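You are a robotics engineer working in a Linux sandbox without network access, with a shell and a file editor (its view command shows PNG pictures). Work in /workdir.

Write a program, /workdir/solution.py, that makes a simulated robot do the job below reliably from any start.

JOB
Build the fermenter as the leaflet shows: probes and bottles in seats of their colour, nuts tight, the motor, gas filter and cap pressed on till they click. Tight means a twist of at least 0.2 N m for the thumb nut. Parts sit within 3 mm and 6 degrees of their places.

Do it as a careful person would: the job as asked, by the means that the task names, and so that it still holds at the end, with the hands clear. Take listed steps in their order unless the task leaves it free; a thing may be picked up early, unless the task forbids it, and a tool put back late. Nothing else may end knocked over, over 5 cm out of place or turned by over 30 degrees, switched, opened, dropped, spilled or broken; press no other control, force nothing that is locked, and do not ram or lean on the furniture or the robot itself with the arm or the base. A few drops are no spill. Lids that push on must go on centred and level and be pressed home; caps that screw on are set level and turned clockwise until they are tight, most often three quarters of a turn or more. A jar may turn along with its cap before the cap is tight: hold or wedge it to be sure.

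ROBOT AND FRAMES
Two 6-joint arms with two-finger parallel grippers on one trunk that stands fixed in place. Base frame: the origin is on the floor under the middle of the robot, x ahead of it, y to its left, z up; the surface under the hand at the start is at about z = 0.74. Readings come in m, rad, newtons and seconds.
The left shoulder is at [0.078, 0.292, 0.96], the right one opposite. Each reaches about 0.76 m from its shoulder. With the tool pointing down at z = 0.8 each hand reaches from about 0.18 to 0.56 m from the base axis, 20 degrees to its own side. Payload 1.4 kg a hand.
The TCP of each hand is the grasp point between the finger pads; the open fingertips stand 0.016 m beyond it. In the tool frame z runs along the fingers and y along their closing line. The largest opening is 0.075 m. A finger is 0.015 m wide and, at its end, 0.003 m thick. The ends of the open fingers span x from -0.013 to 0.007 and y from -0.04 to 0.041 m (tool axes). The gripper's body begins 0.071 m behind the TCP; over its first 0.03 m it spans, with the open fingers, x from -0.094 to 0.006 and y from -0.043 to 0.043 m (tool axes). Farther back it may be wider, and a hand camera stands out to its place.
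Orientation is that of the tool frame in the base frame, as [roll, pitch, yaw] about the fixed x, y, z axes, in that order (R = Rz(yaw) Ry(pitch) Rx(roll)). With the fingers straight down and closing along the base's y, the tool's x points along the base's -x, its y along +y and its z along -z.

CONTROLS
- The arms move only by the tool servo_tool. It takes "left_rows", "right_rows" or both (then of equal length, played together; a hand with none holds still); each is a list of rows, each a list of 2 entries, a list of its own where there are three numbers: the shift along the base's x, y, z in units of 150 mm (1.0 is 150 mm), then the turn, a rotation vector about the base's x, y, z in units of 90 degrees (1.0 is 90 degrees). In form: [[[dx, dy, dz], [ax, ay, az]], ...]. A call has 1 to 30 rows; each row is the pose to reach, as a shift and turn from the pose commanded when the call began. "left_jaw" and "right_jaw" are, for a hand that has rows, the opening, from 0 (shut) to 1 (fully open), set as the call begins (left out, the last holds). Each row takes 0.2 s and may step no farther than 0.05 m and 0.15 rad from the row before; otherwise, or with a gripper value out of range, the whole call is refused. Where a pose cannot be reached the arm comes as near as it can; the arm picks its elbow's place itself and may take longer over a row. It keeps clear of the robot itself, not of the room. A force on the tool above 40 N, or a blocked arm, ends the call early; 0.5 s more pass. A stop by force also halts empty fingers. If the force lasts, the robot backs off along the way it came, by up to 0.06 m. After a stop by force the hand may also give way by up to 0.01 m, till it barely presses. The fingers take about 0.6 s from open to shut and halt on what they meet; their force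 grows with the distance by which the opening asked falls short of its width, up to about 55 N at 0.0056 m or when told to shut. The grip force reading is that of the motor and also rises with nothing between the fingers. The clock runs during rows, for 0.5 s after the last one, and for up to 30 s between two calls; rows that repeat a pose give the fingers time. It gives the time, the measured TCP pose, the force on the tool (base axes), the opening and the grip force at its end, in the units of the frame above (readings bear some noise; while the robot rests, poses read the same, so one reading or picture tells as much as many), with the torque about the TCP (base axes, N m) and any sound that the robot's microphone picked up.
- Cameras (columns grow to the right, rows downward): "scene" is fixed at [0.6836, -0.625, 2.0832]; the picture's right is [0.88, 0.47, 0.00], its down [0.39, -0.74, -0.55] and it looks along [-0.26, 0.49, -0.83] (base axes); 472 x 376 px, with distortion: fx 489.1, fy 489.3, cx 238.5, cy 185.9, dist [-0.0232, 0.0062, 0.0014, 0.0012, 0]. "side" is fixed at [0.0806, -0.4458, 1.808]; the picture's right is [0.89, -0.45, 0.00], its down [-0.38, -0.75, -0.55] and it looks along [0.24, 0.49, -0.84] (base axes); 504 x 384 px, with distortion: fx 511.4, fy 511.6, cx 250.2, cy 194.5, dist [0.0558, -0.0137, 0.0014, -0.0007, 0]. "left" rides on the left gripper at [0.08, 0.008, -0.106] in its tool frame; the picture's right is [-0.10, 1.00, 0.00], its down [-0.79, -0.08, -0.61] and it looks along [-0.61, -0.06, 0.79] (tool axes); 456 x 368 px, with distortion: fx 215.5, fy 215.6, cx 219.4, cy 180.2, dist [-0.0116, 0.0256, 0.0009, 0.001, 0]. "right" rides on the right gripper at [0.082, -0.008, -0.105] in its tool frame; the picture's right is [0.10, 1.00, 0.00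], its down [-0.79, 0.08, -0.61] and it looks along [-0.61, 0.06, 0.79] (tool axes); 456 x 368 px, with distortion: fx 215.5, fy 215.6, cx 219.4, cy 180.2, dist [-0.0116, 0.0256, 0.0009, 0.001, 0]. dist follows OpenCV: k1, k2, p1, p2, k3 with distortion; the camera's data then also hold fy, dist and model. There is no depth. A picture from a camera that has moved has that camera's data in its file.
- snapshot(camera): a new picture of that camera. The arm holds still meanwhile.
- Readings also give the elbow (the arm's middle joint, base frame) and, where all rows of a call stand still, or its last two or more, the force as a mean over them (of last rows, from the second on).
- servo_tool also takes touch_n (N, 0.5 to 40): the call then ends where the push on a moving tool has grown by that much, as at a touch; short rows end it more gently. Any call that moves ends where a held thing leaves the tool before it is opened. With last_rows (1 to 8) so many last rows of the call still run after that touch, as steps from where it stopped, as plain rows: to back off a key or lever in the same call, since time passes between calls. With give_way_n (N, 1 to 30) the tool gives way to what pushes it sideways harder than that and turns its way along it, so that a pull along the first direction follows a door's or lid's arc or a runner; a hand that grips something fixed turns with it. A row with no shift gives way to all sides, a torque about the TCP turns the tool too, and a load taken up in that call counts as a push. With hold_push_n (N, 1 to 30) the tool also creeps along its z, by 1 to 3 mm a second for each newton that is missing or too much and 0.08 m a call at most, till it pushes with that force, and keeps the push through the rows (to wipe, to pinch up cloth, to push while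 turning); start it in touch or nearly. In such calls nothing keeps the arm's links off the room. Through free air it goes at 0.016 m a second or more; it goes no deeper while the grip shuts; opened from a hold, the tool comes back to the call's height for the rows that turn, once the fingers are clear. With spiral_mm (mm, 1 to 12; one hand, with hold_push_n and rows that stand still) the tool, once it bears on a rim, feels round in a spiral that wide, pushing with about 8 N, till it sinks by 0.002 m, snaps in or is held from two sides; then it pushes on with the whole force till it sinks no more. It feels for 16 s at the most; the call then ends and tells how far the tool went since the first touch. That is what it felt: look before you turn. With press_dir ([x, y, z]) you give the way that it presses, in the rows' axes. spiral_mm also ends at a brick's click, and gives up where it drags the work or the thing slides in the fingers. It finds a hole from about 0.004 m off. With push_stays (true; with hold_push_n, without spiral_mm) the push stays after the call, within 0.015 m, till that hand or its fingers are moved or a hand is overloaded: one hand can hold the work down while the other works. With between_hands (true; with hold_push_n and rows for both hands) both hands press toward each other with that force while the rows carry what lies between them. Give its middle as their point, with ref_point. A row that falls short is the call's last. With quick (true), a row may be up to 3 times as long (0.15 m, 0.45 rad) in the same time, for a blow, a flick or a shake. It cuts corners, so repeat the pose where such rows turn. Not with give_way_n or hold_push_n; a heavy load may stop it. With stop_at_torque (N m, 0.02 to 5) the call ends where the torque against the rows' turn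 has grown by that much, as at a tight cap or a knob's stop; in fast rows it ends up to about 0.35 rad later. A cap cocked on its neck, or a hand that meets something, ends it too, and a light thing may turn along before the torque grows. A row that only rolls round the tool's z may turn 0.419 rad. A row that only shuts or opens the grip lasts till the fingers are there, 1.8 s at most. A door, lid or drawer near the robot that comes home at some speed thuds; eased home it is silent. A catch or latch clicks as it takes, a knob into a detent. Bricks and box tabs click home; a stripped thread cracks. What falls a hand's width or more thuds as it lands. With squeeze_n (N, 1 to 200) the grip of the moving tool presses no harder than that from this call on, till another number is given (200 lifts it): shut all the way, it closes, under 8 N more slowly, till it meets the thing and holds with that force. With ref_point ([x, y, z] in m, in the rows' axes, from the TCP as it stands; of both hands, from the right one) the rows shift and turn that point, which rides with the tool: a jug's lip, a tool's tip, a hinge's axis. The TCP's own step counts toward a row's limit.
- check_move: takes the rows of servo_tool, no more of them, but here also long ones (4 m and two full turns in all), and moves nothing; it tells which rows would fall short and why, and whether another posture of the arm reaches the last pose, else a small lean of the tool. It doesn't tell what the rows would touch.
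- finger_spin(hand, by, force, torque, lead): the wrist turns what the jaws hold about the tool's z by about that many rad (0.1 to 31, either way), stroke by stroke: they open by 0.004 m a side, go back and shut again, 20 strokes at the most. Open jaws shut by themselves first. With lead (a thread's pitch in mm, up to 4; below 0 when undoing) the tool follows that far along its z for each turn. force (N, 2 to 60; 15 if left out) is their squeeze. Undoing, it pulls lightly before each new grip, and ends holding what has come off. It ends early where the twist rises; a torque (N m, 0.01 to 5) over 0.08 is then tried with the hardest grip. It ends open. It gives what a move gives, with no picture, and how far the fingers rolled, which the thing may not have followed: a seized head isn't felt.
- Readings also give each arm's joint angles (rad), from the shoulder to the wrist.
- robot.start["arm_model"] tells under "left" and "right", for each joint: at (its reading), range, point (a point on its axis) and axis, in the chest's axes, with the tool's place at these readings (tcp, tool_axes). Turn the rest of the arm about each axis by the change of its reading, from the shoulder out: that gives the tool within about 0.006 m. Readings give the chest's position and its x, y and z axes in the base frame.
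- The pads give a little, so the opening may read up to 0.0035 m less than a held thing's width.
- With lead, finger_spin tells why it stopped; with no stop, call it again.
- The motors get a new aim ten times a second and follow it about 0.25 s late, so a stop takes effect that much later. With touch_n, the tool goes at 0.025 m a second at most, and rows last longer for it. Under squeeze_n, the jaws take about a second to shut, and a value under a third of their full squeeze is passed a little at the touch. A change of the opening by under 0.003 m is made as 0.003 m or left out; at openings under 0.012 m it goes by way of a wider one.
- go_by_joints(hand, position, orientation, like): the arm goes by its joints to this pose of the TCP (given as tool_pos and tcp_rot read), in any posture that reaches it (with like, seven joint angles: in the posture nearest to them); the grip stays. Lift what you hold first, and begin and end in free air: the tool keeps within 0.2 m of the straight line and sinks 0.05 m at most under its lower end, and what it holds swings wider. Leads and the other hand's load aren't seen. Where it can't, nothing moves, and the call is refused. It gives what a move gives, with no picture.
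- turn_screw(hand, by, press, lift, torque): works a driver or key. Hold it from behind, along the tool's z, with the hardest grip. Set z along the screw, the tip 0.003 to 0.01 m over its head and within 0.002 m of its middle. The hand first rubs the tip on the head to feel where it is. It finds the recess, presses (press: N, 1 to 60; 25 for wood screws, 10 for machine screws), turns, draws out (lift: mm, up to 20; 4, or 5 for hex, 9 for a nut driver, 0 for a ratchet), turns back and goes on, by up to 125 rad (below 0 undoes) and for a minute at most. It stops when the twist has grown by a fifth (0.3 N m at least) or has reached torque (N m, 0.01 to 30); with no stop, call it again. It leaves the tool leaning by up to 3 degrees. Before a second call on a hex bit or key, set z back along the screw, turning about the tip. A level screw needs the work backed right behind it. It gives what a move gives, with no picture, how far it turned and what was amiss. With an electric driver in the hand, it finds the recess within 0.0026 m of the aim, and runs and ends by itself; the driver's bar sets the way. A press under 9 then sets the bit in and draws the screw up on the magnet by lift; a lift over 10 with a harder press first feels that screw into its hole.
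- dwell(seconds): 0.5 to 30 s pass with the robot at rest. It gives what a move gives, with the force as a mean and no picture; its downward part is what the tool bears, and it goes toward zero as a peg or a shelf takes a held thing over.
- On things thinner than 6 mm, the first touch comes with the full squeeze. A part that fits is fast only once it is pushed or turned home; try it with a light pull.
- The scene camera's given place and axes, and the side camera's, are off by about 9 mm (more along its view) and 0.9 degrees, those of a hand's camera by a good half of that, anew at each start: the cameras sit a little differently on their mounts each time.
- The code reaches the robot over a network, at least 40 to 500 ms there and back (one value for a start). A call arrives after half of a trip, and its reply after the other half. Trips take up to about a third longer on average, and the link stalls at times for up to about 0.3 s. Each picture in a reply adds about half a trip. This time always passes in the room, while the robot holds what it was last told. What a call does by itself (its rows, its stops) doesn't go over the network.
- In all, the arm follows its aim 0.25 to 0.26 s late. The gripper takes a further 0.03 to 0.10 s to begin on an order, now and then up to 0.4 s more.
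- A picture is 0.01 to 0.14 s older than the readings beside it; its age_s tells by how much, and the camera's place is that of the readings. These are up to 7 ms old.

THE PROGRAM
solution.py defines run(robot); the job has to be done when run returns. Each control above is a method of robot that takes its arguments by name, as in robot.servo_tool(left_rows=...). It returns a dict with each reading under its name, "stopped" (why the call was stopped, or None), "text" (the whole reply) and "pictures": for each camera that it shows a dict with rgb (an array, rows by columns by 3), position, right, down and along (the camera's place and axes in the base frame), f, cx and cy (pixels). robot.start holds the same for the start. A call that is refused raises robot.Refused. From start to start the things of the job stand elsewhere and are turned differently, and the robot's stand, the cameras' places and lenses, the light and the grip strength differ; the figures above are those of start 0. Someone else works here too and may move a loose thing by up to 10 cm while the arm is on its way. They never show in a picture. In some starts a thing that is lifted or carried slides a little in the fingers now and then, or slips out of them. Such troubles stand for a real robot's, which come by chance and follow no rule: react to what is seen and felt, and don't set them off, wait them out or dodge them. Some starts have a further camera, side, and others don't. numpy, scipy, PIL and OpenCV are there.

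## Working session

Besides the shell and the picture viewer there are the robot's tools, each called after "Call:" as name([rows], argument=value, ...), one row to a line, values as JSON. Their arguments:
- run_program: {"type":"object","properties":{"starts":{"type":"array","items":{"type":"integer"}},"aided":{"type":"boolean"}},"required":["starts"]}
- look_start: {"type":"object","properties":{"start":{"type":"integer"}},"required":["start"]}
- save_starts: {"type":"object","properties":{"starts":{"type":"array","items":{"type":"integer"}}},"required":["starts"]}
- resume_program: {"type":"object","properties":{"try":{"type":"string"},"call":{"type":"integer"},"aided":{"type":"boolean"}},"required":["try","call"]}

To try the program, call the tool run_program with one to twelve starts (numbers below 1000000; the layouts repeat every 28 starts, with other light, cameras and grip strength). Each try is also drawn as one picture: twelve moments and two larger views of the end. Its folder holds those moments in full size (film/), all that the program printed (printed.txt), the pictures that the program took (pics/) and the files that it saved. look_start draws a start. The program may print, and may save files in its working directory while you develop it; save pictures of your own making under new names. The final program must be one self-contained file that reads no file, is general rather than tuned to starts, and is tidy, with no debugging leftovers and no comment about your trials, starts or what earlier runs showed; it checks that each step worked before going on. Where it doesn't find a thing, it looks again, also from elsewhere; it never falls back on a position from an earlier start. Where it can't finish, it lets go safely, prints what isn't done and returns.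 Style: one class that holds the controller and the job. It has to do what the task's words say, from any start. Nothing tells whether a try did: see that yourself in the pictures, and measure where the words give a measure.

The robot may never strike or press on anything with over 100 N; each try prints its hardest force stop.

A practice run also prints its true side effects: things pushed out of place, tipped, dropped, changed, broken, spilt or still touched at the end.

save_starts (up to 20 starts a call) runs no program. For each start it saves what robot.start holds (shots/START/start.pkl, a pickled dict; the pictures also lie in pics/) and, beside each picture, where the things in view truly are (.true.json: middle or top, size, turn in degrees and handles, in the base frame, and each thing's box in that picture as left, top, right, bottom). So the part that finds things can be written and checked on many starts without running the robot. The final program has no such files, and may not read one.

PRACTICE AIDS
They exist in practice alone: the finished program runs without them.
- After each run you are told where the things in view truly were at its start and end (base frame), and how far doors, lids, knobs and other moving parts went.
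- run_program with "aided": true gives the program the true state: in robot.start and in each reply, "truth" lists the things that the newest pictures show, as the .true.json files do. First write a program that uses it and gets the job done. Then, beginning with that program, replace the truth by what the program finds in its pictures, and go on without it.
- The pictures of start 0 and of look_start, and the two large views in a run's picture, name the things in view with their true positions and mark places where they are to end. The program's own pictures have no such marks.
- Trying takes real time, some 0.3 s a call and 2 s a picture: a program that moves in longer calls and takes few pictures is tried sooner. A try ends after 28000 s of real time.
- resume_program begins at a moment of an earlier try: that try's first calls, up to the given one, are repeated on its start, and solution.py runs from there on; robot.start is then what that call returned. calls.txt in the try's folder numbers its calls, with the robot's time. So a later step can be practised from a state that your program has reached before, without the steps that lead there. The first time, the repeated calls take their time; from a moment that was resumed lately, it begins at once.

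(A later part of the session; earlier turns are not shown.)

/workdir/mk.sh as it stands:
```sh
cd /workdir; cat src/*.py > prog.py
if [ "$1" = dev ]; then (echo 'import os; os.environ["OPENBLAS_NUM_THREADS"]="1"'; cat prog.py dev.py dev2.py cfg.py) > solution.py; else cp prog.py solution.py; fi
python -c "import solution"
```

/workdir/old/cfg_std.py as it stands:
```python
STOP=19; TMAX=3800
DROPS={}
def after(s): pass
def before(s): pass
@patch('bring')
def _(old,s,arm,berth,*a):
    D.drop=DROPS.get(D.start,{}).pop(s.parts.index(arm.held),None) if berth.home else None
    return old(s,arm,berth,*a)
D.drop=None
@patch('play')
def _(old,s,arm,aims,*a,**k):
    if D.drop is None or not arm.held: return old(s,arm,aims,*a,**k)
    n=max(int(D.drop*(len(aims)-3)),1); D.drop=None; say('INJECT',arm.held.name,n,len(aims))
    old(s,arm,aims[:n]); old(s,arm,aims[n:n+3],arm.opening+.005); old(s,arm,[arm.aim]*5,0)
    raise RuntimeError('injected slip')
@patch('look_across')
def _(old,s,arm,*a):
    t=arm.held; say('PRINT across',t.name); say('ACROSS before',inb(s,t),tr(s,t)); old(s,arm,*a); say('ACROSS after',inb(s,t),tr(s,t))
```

Call:
run_program(starts=[1066,1038,1010,2,30,1], aided=true)

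```text
start 1066: the program ran to its end; ended at 411 s after 126 calls; force stops 0; side effects: none; picture: runs/045_start1066/film.png
truly, at the start (base frame, m): culture vessel middle [0.487, 0.347, 0.792], turned 0.0 degrees; baffle cage middle [0.62, 0.384, 0.784], turned -89.0 degrees; sealing ring middle [0.324, 0.268, 0.748], turned -91.0 degrees; fermenter head middle [0.43, 0.539, 0.755], turned -99.0 degrees; stirrer middle [0.608, -0.188, 0.812], turned 63.0 degrees; blue acidity probe middle [0.531, -0.288, 0.83], turned -90.0 degrees; yellow temperature probe middle [0.531, -0.198, 0.83], turned -90.0 degrees; black sampling tube middle [0.531, -0.378, 0.823], turned -90.0 degrees; green gas tube middle [0.531, -0.243, 0.827], turned -90.0 degrees; red condenser middle [0.531, -0.333, 0.886], turned -90.0 degrees; acid bottle middle [0.291, -0.305, 0.778], turned 18.0 degrees; alkali bottle middle [0.323, -0.151, 0.778], turned -174.0 degrees; inoculum vial middle [0.453, -0.158, 0.772], turned 44.0 degrees; thumb nut middle [0.358, -0.338, 0.749], turned 178.0 degrees; thumb nut middle [0.605, -0.327, 0.749], turned -30.0 degrees; thumb nut middle [0.275, -0.018, 0.749], turned -116.0 degrees
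truly, at the end (base frame, m): culture vessel middle [0.487, 0.347, 0.792], turned 0.0 degrees; baffle cage middle [0.62, 0.384, 0.784], turned -89.0 degrees; sealing ring middle [0.324, 0.268, 0.748], turned -91.0 degrees; fermenter head middle [0.43, 0.539, 0.755], turned -99.0 degrees; stirrer middle [0.608, -0.188, 0.812], turned 63.0 degrees; blue acidity probe middle [0.531, -0.288, 0.83], turned -90.0 degrees; yellow temperature probe middle [0.531, -0.199, 0.83], turned -90.0 degrees; black sampling tube middle [0.531, -0.378, 0.823], turned -90.0 degrees; green gas tube middle [0.531, -0.243, 0.827], turned -90.0 degrees; red condenser middle [0.531, -0.333, 0.886], turned -90.0 degrees; acid bottle middle [0.291, -0.305, 0.778], turned 18.0 degrees; alkali bottle middle [0.323, -0.151, 0.778], turned -174.0 degrees; inoculum vial middle [0.453, -0.158, 0.772], turned 44.0 degrees; thumb nut middle [0.358, -0.338, 0.749], turned 178.0 degrees; thumb nut middle [0.623, -0.36, 0.749], turned -26.0 degrees; thumb nut middle [0.275, -0.018, 0.749], turned -116.0 degrees

start 1038: the program ran to its end; ended at 350 s after 121 calls; force stops 0; side effects: none; picture: runs/045_start1038/film.png
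truly, at the start (base frame, m): culture vessel middle [0.487, 0.347, 0.792], turned 0.0 degrees; baffle cage middle [0.62, 0.384, 0.784], turned -89.0 degrees; sealing ring middle [0.324, 0.268, 0.748], turned -91.0 degrees; fermenter head middle [0.43, 0.539, 0.755], turned -99.0 degrees; stirrer middle [0.608, -0.188, 0.812], turned 63.0 degrees; blue acidity probe middle [0.531, -0.288, 0.83], turned -90.0 degrees; yellow temperature probe middle [0.531, -0.198, 0.83], turned -90.0 degrees; black sampling tube middle [0.531, -0.378, 0.823], turned -90.0 degrees; green gas tube middle [0.531, -0.243, 0.827], turned -90.0 degrees; red condenser middle [0.531, -0.333, 0.886], turned -90.0 degrees; acid bottle middle [0.291, -0.305, 0.778], turned 18.0 degrees; alkali bottle middle [0.323, -0.151, 0.778], turned -174.0 degrees; inoculum vial middle [0.453, -0.158, 0.772], turned 44.0 degrees; thumb nut middle [0.358, -0.338, 0.749], turned 178.0 degrees; thumb nut middle [0.605, -0.327, 0.749], turned -30.0 degrees; thumb nut middle [0.275, -0.018, 0.749], turned -116.0 degrees
truly, at the end (base frame, m): culture vessel middle [0.487, 0.347, 0.792], turned 0.0 degrees; baffle cage middle [0.62, 0.384, 0.784], turned -89.0 degrees; sealing ring middle [0.324, 0.268, 0.748], turned -91.0 degrees; fermenter head middle [0.43, 0.539, 0.755], turned -99.0 degrees; stirrer middle [0.608, -0.188, 0.812], turned 63.0 degrees; blue acidity probe middle [0.531, -0.288, 0.83], turned -90.0 degrees; yellow temperature probe middle [0.531, -0.198, 0.83], turned -90.0 degrees; black sampling tube middle [0.531, -0.378, 0.823], turned -90.0 degrees; green gas tube middle [0.531, -0.243, 0.827], turned -90.0 degrees; red condenser middle [0.531, -0.333, 0.886], turned -90.0 degrees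; acid bottle middle [0.291, -0.305, 0.778], turned 18.0 degrees; alkali bottle middle [0.323, -0.151, 0.778], turned -174.0 degrees; inoculum vial middle [0.453, -0.158, 0.772], turned 44.0 degrees; thumb nut middle [0.358, -0.338, 0.749], turned 178.0 degrees; thumb nut middle [0.625, -0.362, 0.749], turned -23.0 degrees; thumb nut middle [0.275, -0.018, 0.749], turned -116.0 degrees

start 1010: the program ran to its end; ended at 360 s after 115 calls; force stops 0; side effects: none; picture: runs/045_start1010/film.png
truly, at the start (base frame, m): culture vessel middle [0.487, 0.347, 0.792], turned 0.0 degrees; baffle cage middle [0.62, 0.384, 0.784], turned -89.0 degrees; sealing ring middle [0.324, 0.268, 0.748], turned -91.0 degrees; fermenter head middle [0.43, 0.539, 0.755], turned -99.0 degrees; stirrer middle [0.608, -0.188, 0.812], turned 63.0 degrees; blue acidity probe middle [0.531, -0.288, 0.83], turned -90.0 degrees; yellow temperature probe middle [0.531, -0.198, 0.83], turned -90.0 degrees; black sampling tube middle [0.531, -0.378, 0.823], turned -90.0 degrees; green gas tube middle [0.531, -0.243, 0.827], turned -90.0 degrees; red condenser middle [0.531, -0.333, 0.886], turned -90.0 degrees; acid bottle middle [0.291, -0.305, 0.778], turned 18.0 degrees; alkali bottle middle [0.323, -0.151, 0.778], turned -174.0 degrees; inoculum vial middle [0.453, -0.158, 0.772], turned 44.0 degrees; thumb nut middle [0.358, -0.338, 0.749], turned 178.0 degrees; thumb nut middle [0.605, -0.327, 0.749], turned -30.0 degrees; thumb nut middle [0.275, -0.018, 0.749], turned -116.0 degrees
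truly, at the end (base frame, m): culture vessel middle [0.487, 0.347, 0.792], turned 0.0 degrees; baffle cage middle [0.62, 0.384, 0.784], turned -89.0 degrees; sealing ring middle [0.324, 0.268, 0.748], turned -91.0 degrees; fermenter head middle [0.43, 0.539, 0.755], turned -99.0 degrees; stirrer middle [0.608, -0.188, 0.812], turned 63.0 degrees; blue acidity probe middle [0.531, -0.288, 0.83], turned -90.0 degrees; yellow temperature probe middle [0.531, -0.199, 0.83], turned -105.0 degrees; black sampling tube middle [0.531, -0.378, 0.823], turned -90.0 degrees; green gas tube middle [0.531, -0.243, 0.827], turned -90.0 degrees; red condenser middle [0.531, -0.333, 0.886], turned -90.0 degrees; acid bottle middle [0.291, -0.305, 0.778], turned 18.0 degrees; alkali bottle middle [0.323, -0.151, 0.778], turned -174.0 degrees; inoculum vial middle [0.453, -0.158, 0.772], turned 44.0 degrees; thumb nut middle [0.358, -0.338, 0.749], turned 178.0 degrees; thumb nut middle [0.615, -0.399, 0.749], turned -19.0 degrees; thumb nut middle [0.275, -0.018, 0.749], turned -116.0 degrees

start 2: the program ran to its end; ended at 337 s after 105 calls; force stops 0; side effects: none; picture: runs/045_start2/film.png
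truly, at the start (base frame, m): culture vessel middle [0.487, 0.347, 0.792], turned 0.0 degrees; baffle cage middle [0.62, 0.384, 0.784], turned -89.0 degrees; sealing ring middle [0.324, 0.268, 0.748], turned -91.0 degrees; fermenter head middle [0.43, 0.539, 0.755], turned -99.0 degrees; stirrer middle [0.608, -0.188, 0.812], turned 63.0 degrees; blue acidity probe middle [0.531, -0.288, 0.83], turned -90.0 degrees; yellow temperature probe middle [0.531, -0.198, 0.83], turned -90.0 degrees; black sampling tube middle [0.531, -0.378, 0.823], turned -90.0 degrees; green gas tube middle [0.531, -0.243, 0.827], turned -90.0 degrees; red condenser middle [0.531, -0.333, 0.886], turned -90.0 degrees; acid bottle middle [0.291, -0.305, 0.778], turned 18.0 degrees; alkali bottle middle [0.323, -0.151, 0.778], turned -174.0 degrees; inoculum vial middle [0.453, -0.158, 0.772], turned 44.0 degrees; thumb nut middle [0.358, -0.338, 0.749], turned 178.0 degrees; thumb nut middle [0.605, -0.327, 0.749], turned -30.0 degrees; thumb nut middle [0.275, -0.018, 0.749], turned -116.0 degrees
truly, at the end (base frame, m): culture vessel middle [0.487, 0.347, 0.792], turned 0.0 degrees; baffle cage middle [0.62, 0.384, 0.784], turned -89.0 degrees; sealing ring middle [0.324, 0.268, 0.748], turned -91.0 degrees; fermenter head middle [0.43, 0.539, 0.755], turned -99.0 degrees; stirrer middle [0.608, -0.188, 0.812], turned 63.0 degrees; blue acidity probe middle [0.531, -0.288, 0.83], turned -84.0 degrees; yellow temperature probe middle [0.531, -0.199, 0.83], turned -104.0 degrees; black sampling tube middle [0.531, -0.378, 0.823], turned -90.0 degrees; green gas tube middle [0.531, -0.243, 0.827], turned -90.0 degrees; red condenser middle [0.531, -0.333, 0.886], turned -90.0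 degrees; acid bottle middle [0.291, -0.305, 0.778], turned 18.0 degrees; alkali bottle middle [0.323, -0.151, 0.778], turned -174.0 degrees; inoculum vial middle [0.453, -0.158, 0.772], turned 44.0 degrees; thumb nut middle [0.358, -0.338, 0.749], turned 178.0 degrees; thumb nut middle [0.617, -0.4, 0.749], turned -18.0 degrees; thumb nut middle [0.275, -0.018, 0.749], turned -116.0 degrees

start 30: the program ran to its end; ended at 369 s after 119 calls; force stops 0; side effects: none; picture: runs/045_start30/film.png
truly, at the start (base frame, m): culture vessel middle [0.487, 0.347, 0.792], turned 0.0 degrees; baffle cage middle [0.62, 0.384, 0.784], turned -89.0 degrees; sealing ring middle [0.324, 0.268, 0.748], turned -91.0 degrees; fermenter head middle [0.43, 0.539, 0.755], turned -99.0 degrees; stirrer middle [0.608, -0.188, 0.812], turned 63.0 degrees; blue acidity probe middle [0.531, -0.288, 0.83], turned -90.0 degrees; yellow temperature probe middle [0.531, -0.198, 0.83], turned -90.0 degrees; black sampling tube middle [0.531, -0.378, 0.823], turned -90.0 degrees; green gas tube middle [0.531, -0.243, 0.827], turned -90.0 degrees; red condenser middle [0.531, -0.333, 0.886], turned -90.0 degrees; acid bottle middle [0.291, -0.305, 0.778], turned 18.0 degrees; alkali bottle middle [0.323, -0.151, 0.778], turned -174.0 degrees; inoculum vial middle [0.453, -0.158, 0.772], turned 44.0 degrees; thumb nut middle [0.358, -0.338, 0.749], turned 178.0 degrees; thumb nut middle [0.605, -0.327, 0.749], turned -30.0 degrees; thumb nut middle [0.275, -0.018, 0.749], turned -116.0 degrees
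truly, at the end (base frame, m): culture vessel middle [0.487, 0.347, 0.792], turned 0.0 degrees; baffle cage middle [0.62, 0.384, 0.784], turned -89.0 degrees; sealing ring middle [0.324, 0.268, 0.748], turned -91.0 degrees; fermenter head middle [0.43, 0.539, 0.755], turned -99.0 degrees; stirrer middle [0.608, -0.188, 0.812], turned 63.0 degrees; blue acidity probe middle [0.531, -0.288, 0.83], turned -90.0 degrees; yellow temperature probe middle [0.531, -0.198, 0.83], turned -105.0 degrees; black sampling tube middle [0.531, -0.378, 0.823], turned -90.0 degrees; green gas tube middle [0.531, -0.243, 0.827], turned -90.0 degrees; red condenser middle [0.531, -0.333, 0.886], turned -90.0 degrees; acid bottle middle [0.291, -0.305, 0.778], turned 18.0 degrees; alkali bottle middle [0.323, -0.151, 0.778], turned -174.0 degrees; inoculum vial middle [0.453, -0.158, 0.772], turned 44.0 degrees; thumb nut middle [0.358, -0.338, 0.749], turned 178.0 degrees; thumb nut middle [0.615, -0.398, 0.749], turned -16.0 degrees; thumb nut middle [0.275, -0.018, 0.749], turned -116.0 degrees

start 1: the program ran to its end; ended at 305 s after 106 calls; force stops 0; side effects: none; picture: runs/045_start1/film.png
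truly, at the start (base frame, m): culture vessel middle [0.499, 0.446, 0.792], turned -151.0 degrees; baffle cage middle [0.497, 0.604, 0.784], turned -101.0 degrees; sealing ring middle [0.249, 0.385, 0.748], turned -91.0 degrees; fermenter head middle [0.281, 0.553, 0.755], turned -176.0 degrees; stirrer middle [0.343, -0.023, 0.812], turned -168.0 degrees; blue acidity probe middle [0.481, -0.188, 0.83], turned -90.0 degrees; yellow temperature probe middle [0.481, -0.098, 0.83], turned -90.0 degrees; black sampling tube middle [0.481, -0.278, 0.823], turned -90.0 degrees; green gas tube middle [0.481, -0.143, 0.827], turned -90.0 degrees; red condenser middle [0.481, -0.233, 0.886], turned -90.0 degrees; acid bottle middle [0.389, -0.128, 0.778], turned 41.0 degrees; alkali bottle middle [0.618, -0.233, 0.778], turned 96.0 degrees; inoculum vial middle [0.271, -0.216, 0.772], turned 88.0 degrees; thumb nut middle [0.289, -0.168, 0.749], turned -127.0 degrees; thumb nut middle [0.223, -0.004, 0.749], turned 132.0 degrees; thumb nut middle [0.588, -0.3, 0.749], turned -123.0 degrees
truly, at the end (base frame, m): culture vessel middle [0.499, 0.446, 0.792], turned -151.0 degrees; baffle cage middle [0.497, 0.604, 0.784], turned -101.0 degrees; sealing ring middle [0.249, 0.385, 0.748], turned -91.0 degrees; fermenter head middle [0.281, 0.553, 0.755], turned -176.0 degrees; stirrer middle [0.343, -0.023, 0.812], turned -168.0 degrees; blue acidity probe middle [0.481, -0.188, 0.83], turned -90.0 degrees; yellow temperature probe middle [0.482, -0.098, 0.83], turned -135.0 degrees; black sampling tube middle [0.481, -0.278, 0.823], turned -90.0 degrees; green gas tube middle [0.481, -0.143, 0.827], turned -90.0 degrees; red condenser middle [0.481, -0.233, 0.886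], turned -90.0 degrees; acid bottle middle [0.389, -0.128, 0.778], turned 41.0 degrees; alkali bottle middle [0.618, -0.233, 0.778], turned 96.0 degrees; inoculum vial middle [0.271, -0.216, 0.772], turned 88.0 degrees; thumb nut middle [0.289, -0.168, 0.749], turned -127.0 degrees; thumb nut middle [0.223, -0.004, 0.749], turned 132.0 degrees; thumb nut middle [0.577, -0.348, 0.749], turned -120.0 degrees
```

```bash
cd /workdir; for s in 1066 1038 1010 2 30 1; do echo == $s; grep "PRINT\|FISH\|EXC" runs/045_start$s/log.txt | cut -c1-220; echo dips $(grep -c " dip in berth" runs/045_start$s/log.txt); done; sed -n '/FISH/,$p' runs/045_start1066/log.txt | cut -c1-200 | head -50
```

```text
== 1066
[56 p23 220s c79] PRINT nut [ 604.4 -335.2  740. ] inf
[61 p25 242s c84] FISH ('yellow probe', 'right', 9, 14, array([ 25. , -43.3]))
[123 p37 391s c111] PRINT fished [ 624.  -368.3  740. ] TRUE [ 192.2 -410.3    9. ] z [ 0. 19.] tilt 0 yaw -26.0 est [ 192.6 -410.8    9.5] 6.644110506771455
[126 p37 411s c111] PRINT Not done: vessel, cage, ring, head, nut, nut, nut, stirrer, yellow probe, green tube, black tube, blue probe, motor, condenser, cap, filter, acid bottle, alkali bottle, vial
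dips 5
== 1038
[55 p23 188s c62] PRINT nut [ 606.7 -319.   740. ] inf
[60 p25 207s c66] FISH ('yellow probe', 'right', 10, 15, array([ 25. , -43.3]))
[118 p38 329s c95] PRINT fished [ 627.6 -354.3  739.9] TRUE [ 194.2 -412.4    9. ] z [ 0. 19.] tilt 0 yaw -23.0 est [ 194.3 -412.4    9.4] 7.317055906649661
[121 p38 350s c95] PRINT Not done: vessel, cage, ring, head, nut, nut, nut, stirrer, yellow probe, green tube, black tube, blue probe, motor, condenser, cap, filter, acid bottle, alkali bottle, vial
dips 4
== 1010
[55 p24 188s c50] PRINT nut [ 602.2 -320.4  740. ] inf
[59 p26 208s c55] FISH ('yellow probe', 'right', 9, 14, array([ 13.9, -78.8]))
[112 p38 337s c84] PRINT fished [ 617.  -391.5  740. ] TRUE [ 184.2 -449.4    9. ] z [ 0. 19.] tilt 0 yaw -19.0 est [ 184.2 -449.5    9.5] 3.4575355165352306
[115 p38 360s c85] PRINT Not done: vessel, cage, ring, head, nut, nut, nut, stirrer, yellow probe, green tube, black tube, blue probe, motor, condenser, cap, filter, acid bottle, alkali bottle, vial
dips 5
== 2
[49 p21 176s c60] PRINT nut [ 607.7 -319.5  740. ] inf
[56 p23 202s c64] FISH ('yellow probe', 'right', 9, 14, array([ 13.9, -78.8]))
[102 p35 314s c93] PRINT fished [ 619.4 -393.7  739.9] TRUE [ 186.2 -450.4    9. ] z [ 0. 19.] tilt 0 yaw -18.0 est [ 186.9 -450.5    9.4] 4.13811986915559
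[105 p35 337s c94] PRINT Not done: vessel, cage, ring, head, nut, nut, nut, stirrer, yellow probe, green tube, black tube, blue probe, motor, condenser, cap, filter, acid bottle, alkali bottle, vial
dips 4
== 30
[56 p23 186s c49] PRINT nut [ 606.8 -318.4  740. ] inf
[61 p25 207s c53] FISH ('yellow probe', 'right', 9, 14, array([ 13.9, -78.8]))
[116 p37 347s c80] PRINT fished [ 617.3 -388.9  740. ] TRUE [ 184.2 -448.4    9. ] z [ 0. 19.] tilt 0 yaw -16.0 est [ 184.9 -448.4    9.5] 3.5614166722107923
[119 p37 368s c81] PRINT Not done: vessel, cage, ring, head, nut, nut, nut, stirrer, yellow probe, green tube, black tube, blue probe, motor, condenser, cap, filter, acid bottle, alkali bottle, vial
dips 5
== 1
[47 p18 165s c57] PRINT nut [ 589.2 -306.1  740. ] 0.3118990537855212
[51 p20 179s c64] FISH ('yellow probe', 'right', 1, 3, array([ -8.7, -49.2]))
[103 p32 280s c94] PRINT fished [ 578.7 -351.8  740. ] TRUE [ 196.2 -498.3    9. ] z [ 0. 19.] tilt 0 yaw -120.0 est [ 196.9 -498.5    9.5] 0.03151751091818663
[106 p32 305s c94] PRINT Not done: vessel, cage, ring, head, nut, nut, nut, stirrer, yellow probe, green tube, black tube, blue probe, motor, condenser, cap, filter, acid bottle, alkali bottle, vial
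dips 6
[61 p25 242s c84] FISH ('yellow probe', 'right', 9, 14, array([ 25. , -43.3]))
[62 p25 251s c84]  cross r [ 527.  -206.9  927.5] tilt 35 hd 15 err [-2.7 -1.1 -0.5]
[63 p26 251s c84] look r base:0.68/147/0.8 rack:0.84/117/0.6 stirre:0.59/26/0.2 yellow:0.68/44/0.4 green :0.73/53/0.7 blue p:0.71/58/0.6 motor:0.79/38/0.3 conden:0.56/12/0.2
[64 p26 255s c84]  slide err [0.1 1.8 1.7] op 36.0 F [ 1.4  0.5 -0.5] M [0.01, 0.02, -0.01]
[65 p26 257s c84]  steer [0.1 1.8] -> [0.5 0.9] 1
[66 p26 259s c84]  jaws (0,) op 16.7 F [0.3 0.7 0.2] M [0.02, 0.03, 0.03] 36.0
[67 p26 262s c84]  slide err [ 0.   0.4 -4.9] op 16.7 F [-1.   0.3 -1.9] M [-0.01, -0.02, 0.01]
[68 p27 262s c85] look r base:0.72/99/0.6 rack:0.83/48/0.8 stirre:0.57/32/0.2 yellow:0.42/46/0.5 green :0.71/43/0.2 blue p:0.65/39/0.2 motor:0.79/45/0.1 conden:0.90/11/0.3
[68 p27 262s c85]  hold moved [-0.1  0.2 -0.1][ 6.7 -0.7 -4.7] TRUE [  99.2 -248.3  187. ] z [127. 247.] tilt 1 yaw -90.0 est [  99.7 -248.6  187.1]
[69 p27 270s c85]  cross r [ 602.7 -331.6  890.6] tilt 35 hd -60 err [-2.2  1.9 -4.7]
[70 p28 270s c85] look r rack:0.96/47/1.2 nut:0.61/24/0.7 yellow:0.58/69/0.3 green :0.44/33/1.0 blue p:0.58/74/0.5 conden:0.62/26/0.9
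[70 p28 270s c85]  hold moved [-0.2 -0.   0.2][-2.7 -2.7  1.9] TRUE [ 170.2 -374.3   88. ] z [ 27. 148.] tilt 1 yaw -164.0 est [ 171.2 -376.1   86.7]
[71 p28 272s c85]  dip in berth [-4.   0.6 19. ] axis [15.2  2.4] gates [13.] want 2.7 dq [ 1.6  5.5 -4.   4.2  1.1  0.9] op 16.7 F [1.1 0.2 1.4] M [-0.05, 0.04, -0.02]
[74 p28 277s c85]  steer [-6.3  0.5] -> [0.5 0.5] 3
[75 p29 277s c86] look r rack:0.91/45/0.5 nut:0.51/34/0.2 yellow:0.56/68/0.2 green :0.46/26/0.9 blue p:0.55/73/0.2 conden:0.66/24/0.1
[75 p29 277s c86]  hold moved [-0.1  0.   0.1][-0.6  2.9  0.5] TRUE [ 175.2 -374.3   87. ] z [ 27. 147.] tilt 1 yaw -164.0 est [ 176.2 -376.    86.2]
[83 p29 291s c86]  steer [0.3 0.9] -> [-0.8 -0.7] 8
[84 p29 293s c86]  dip in berth [-3.4 -0.8  4.9] axis [25.6  7.6] gates [13.] want 15.5 dq [-0.1 29.4  5.4 -5.5  0.9  0.9] op 16.7 F [-4.5 -1.1 -0.5] M [-0.01, -0.03, 0.0]
[85 p29 295s c86]  dip in berth [-5.9 -1.  -1.3] axis [37.1  8.2] gates [13.] want 4.9 dq [-0.  10.8  2.3 -1.6 -1.2 -0.9] op 16.7 F [-4.5 -0.9 -0.4] M [-0.04, 0.0, 0.0]
[86 p29 302s c86]  slide err [-3.3  5.  -6.4] op 16.7 F [-0.9  0.7 -0.7] M [0.02, 0.01, 0.01]
[87 p29 304s c86]  slide err [ 0.2 -0.  -2.6] op 16.7 F [ 2.2 -0.1  0.1] M [-0.01, 0.02, 0.03]
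[88 p30 304s c86] look r rack:0.93/9/0.9 nut:0.87/6/1.5 yellow:0.62/66/0.4 black :0.63/30/4.1 blue p:0.66/4/0.9 conden:0.59/24/6.0
[88 p30 304s c86]  hold moved [-0.   0.   0.1][-1.3  0.6  1. ] TRUE [ 194.2 -413.4   83. ] z [ 23. 144.] tilt 1 yaw -135.0 est [ 195.1 -414.9   82.3]
[90 p30 312s c87]  cross r [ 527.3 -207.5  992. ] tilt 35 hd 15 err [-1.1 -2.8 -2. ]
[91 p31 312s c87] look r base:0.72/90/0.2 rack:0.81/51/0.7 stirre:0.57/29/0.2 yellow:0.40/48/0.1 green :0.73/42/0.2 blue p:0.66/39/0.3 motor:0.82/46/0.1 conden:0.79/21/0.4
[91 p31 312s c87]  hold moved [-0. -0.  0.][-0.3 -0.1  0.2] TRUE [  97.2 -252.3  191. ] z [131. 251.] tilt 1 yaw -91.0 est [  97.6 -252.5  191.1]
[92 p31 314s c87]  dip in berth [-4.7 -4.8 95. ] axis [28.1 10.3] gates [90.5] want 5.8 dq [-0.6 12.7  2.2 -2.9  0.8  0.4] op 16.7 F [-1.9 -0.4 -0.3] M [0.05, -0.01, 0.01]
[93 p31 316s c87]  steer [-5.6 -5. ] -> [ 0.1 -0.2] 1
[94 p32 316s c88] look r base:0.73/84/0.5 rack:0.84/48/0.3 stirre:0.55/33/0.3 yellow:0.45/44/0.1 green :0.70/43/0.3 blue p:0.66/39/0.3 motor:0.83/46/0.2 conden:0.84/11/0.2
[94 p32 316s c88]  hold moved [ 0. -0.  0.][-0.4 -1.6  0.3] TRUE [ 101.2 -248.3  188. ] z [128. 248.] tilt 1 yaw -90.0 est [ 102.4 -248.4  187.6]
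[102 p32 329s c88]  steer [0.5 0.1] -> [-0.3 -0.2] 8
[103 p32 332s c88]  dip in berth [-1.5 -0.4 83.8] axis [38.8  0.5] gates [90.5] want 14.5 dq [ 0.5 32.2 -2.   2.  -0.5 -0.7] op 16.7 F [-0.8 -1.3 -0.6] M [-0.02, 0.0, -0.01]
[104 p32 334s c88]  slide err [-0.2 -1.6 -2. ] op 16.7 F [ 0.1 -0.1  0.4] M [0.0, -0.01, -0.05]
[105 p32 336s c88]  slide err [-0.1 -1.6  0.2] op 16.7 F [ 0.6 -0.6 -0.3] M [-0.03, 0.01, -0.01]
[106 p32 338s c88]  slide err [-0.1 -1.5  0.9] op 16.7 F [ 0.   0.3 -1.2] M [0.04, 0.0, 0.01]
[107 p32 340s c88]  slide err [ 1.6 -0.7  0. ] op 16.7 F [-0.2  0.6 -0.2] M [0.01, -0.02, -0.02]
[109 p32 343s c88]  press (3.5,) False in berth [ 1.8 -0.3  0.1] axis [-1.8 -2.8] op 16.7 F [-1.5 -0.3  0.9] M [-0.03, 0.0, -0.01]
[110 p32 345s c88]  jaws (0.0237,) op 23.6 F [-1.4 -0.2  0. ] M [0.03, 0.0, -0.03] 0.2
[111 p32 347s c88]  slide err [ 0.   0.6 -1.3] op 23.6 F [1.  0.8 0. ] M [-0.03, 0.02, -0.03]
[112 p33 347s c88] look r base:0.72/139/0.7 rack:0.85/114/0.5 stirre:0.50/24/0.1 yellow:0.75/46/0.7 green :0.72/53/0.3 blue p:0.71/58/0.6 motor:0.81/37/0.2
[112 p33 347s c88]  LET GO yellow probe True in berth [ 2.   0.2 -0.2] axis [-9.6 -7.7] TRUE [ 100.2 -249.3   90. ] z [ 30. 150.] tilt 0 yaw -90.0 est [ 101.6 -248.7   89.6]
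[112 p33 347s c88] SEARCH nut
[114 p33 353s c89]  cross r [ 520.9 -415.7 1011.1] tilt 31 hd 44 err [-0.5 -0.3  3.2]
[115 p34 353s c89] look r base:0.62/235/1.2 rack:0.80/148/0.6 stirre:0.43/14/0.1 yellow:0.83/14/0.1 green :0.60/25/0.1 black :0.74/25/0.2 blue p:0.61/29/0.1 conden:0.51/32/0.2
[116 p34 361s c90]  cross r [ 543.6 -293.9 1001.4] tilt 24 hd -85 err [ 0.6 -2.7  1.4]
[117 p35 361s c91] look r rack:0.96/65/0.2 green :0.71/28/0.6 blue p:0.52/39/0.1 conden:0.58/36/0.1 filter:0.51/47/0.1
[117 p35 361s c99] locate nut True 0.78(0.68)@624,-368,t0 0.77(0.68)@624,-368,t0 0.76(0.68)@624,-368,t0 err [ 18.8 -41.4   0.4]
[119 p35 381s c100]  cross r [ 561.5 -447.3  873.2] tilt 39 hd 75 err [ 0.5  0.5 -0.4]
[120 p36 381s c100] look r base:0.65/41/0.3 rack:0.85/69/0.4 nut:0.75/22/0.5 stirre:0.53/30/0.2 black :0.69/13/0.2 conden:0.27/5/0.1 filter:0.61/45/0.0
[120 p36 381s c100] INSPECTED nut True False
```

```bash
cd /workdir && cp cfg.py old/cfg_fish.py && cp old/cfg_std.py cfg.py && ./mk.sh && cmp prog.py solution.py && awk 'length>120' solution.py | wc -l && cp -r src old/src_run046 && python -m pyflakes solution.py 2>/dev/null; df -h . | tail -1
```

```text
1
/dev/vda        252G   18G   64G  22% /
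```

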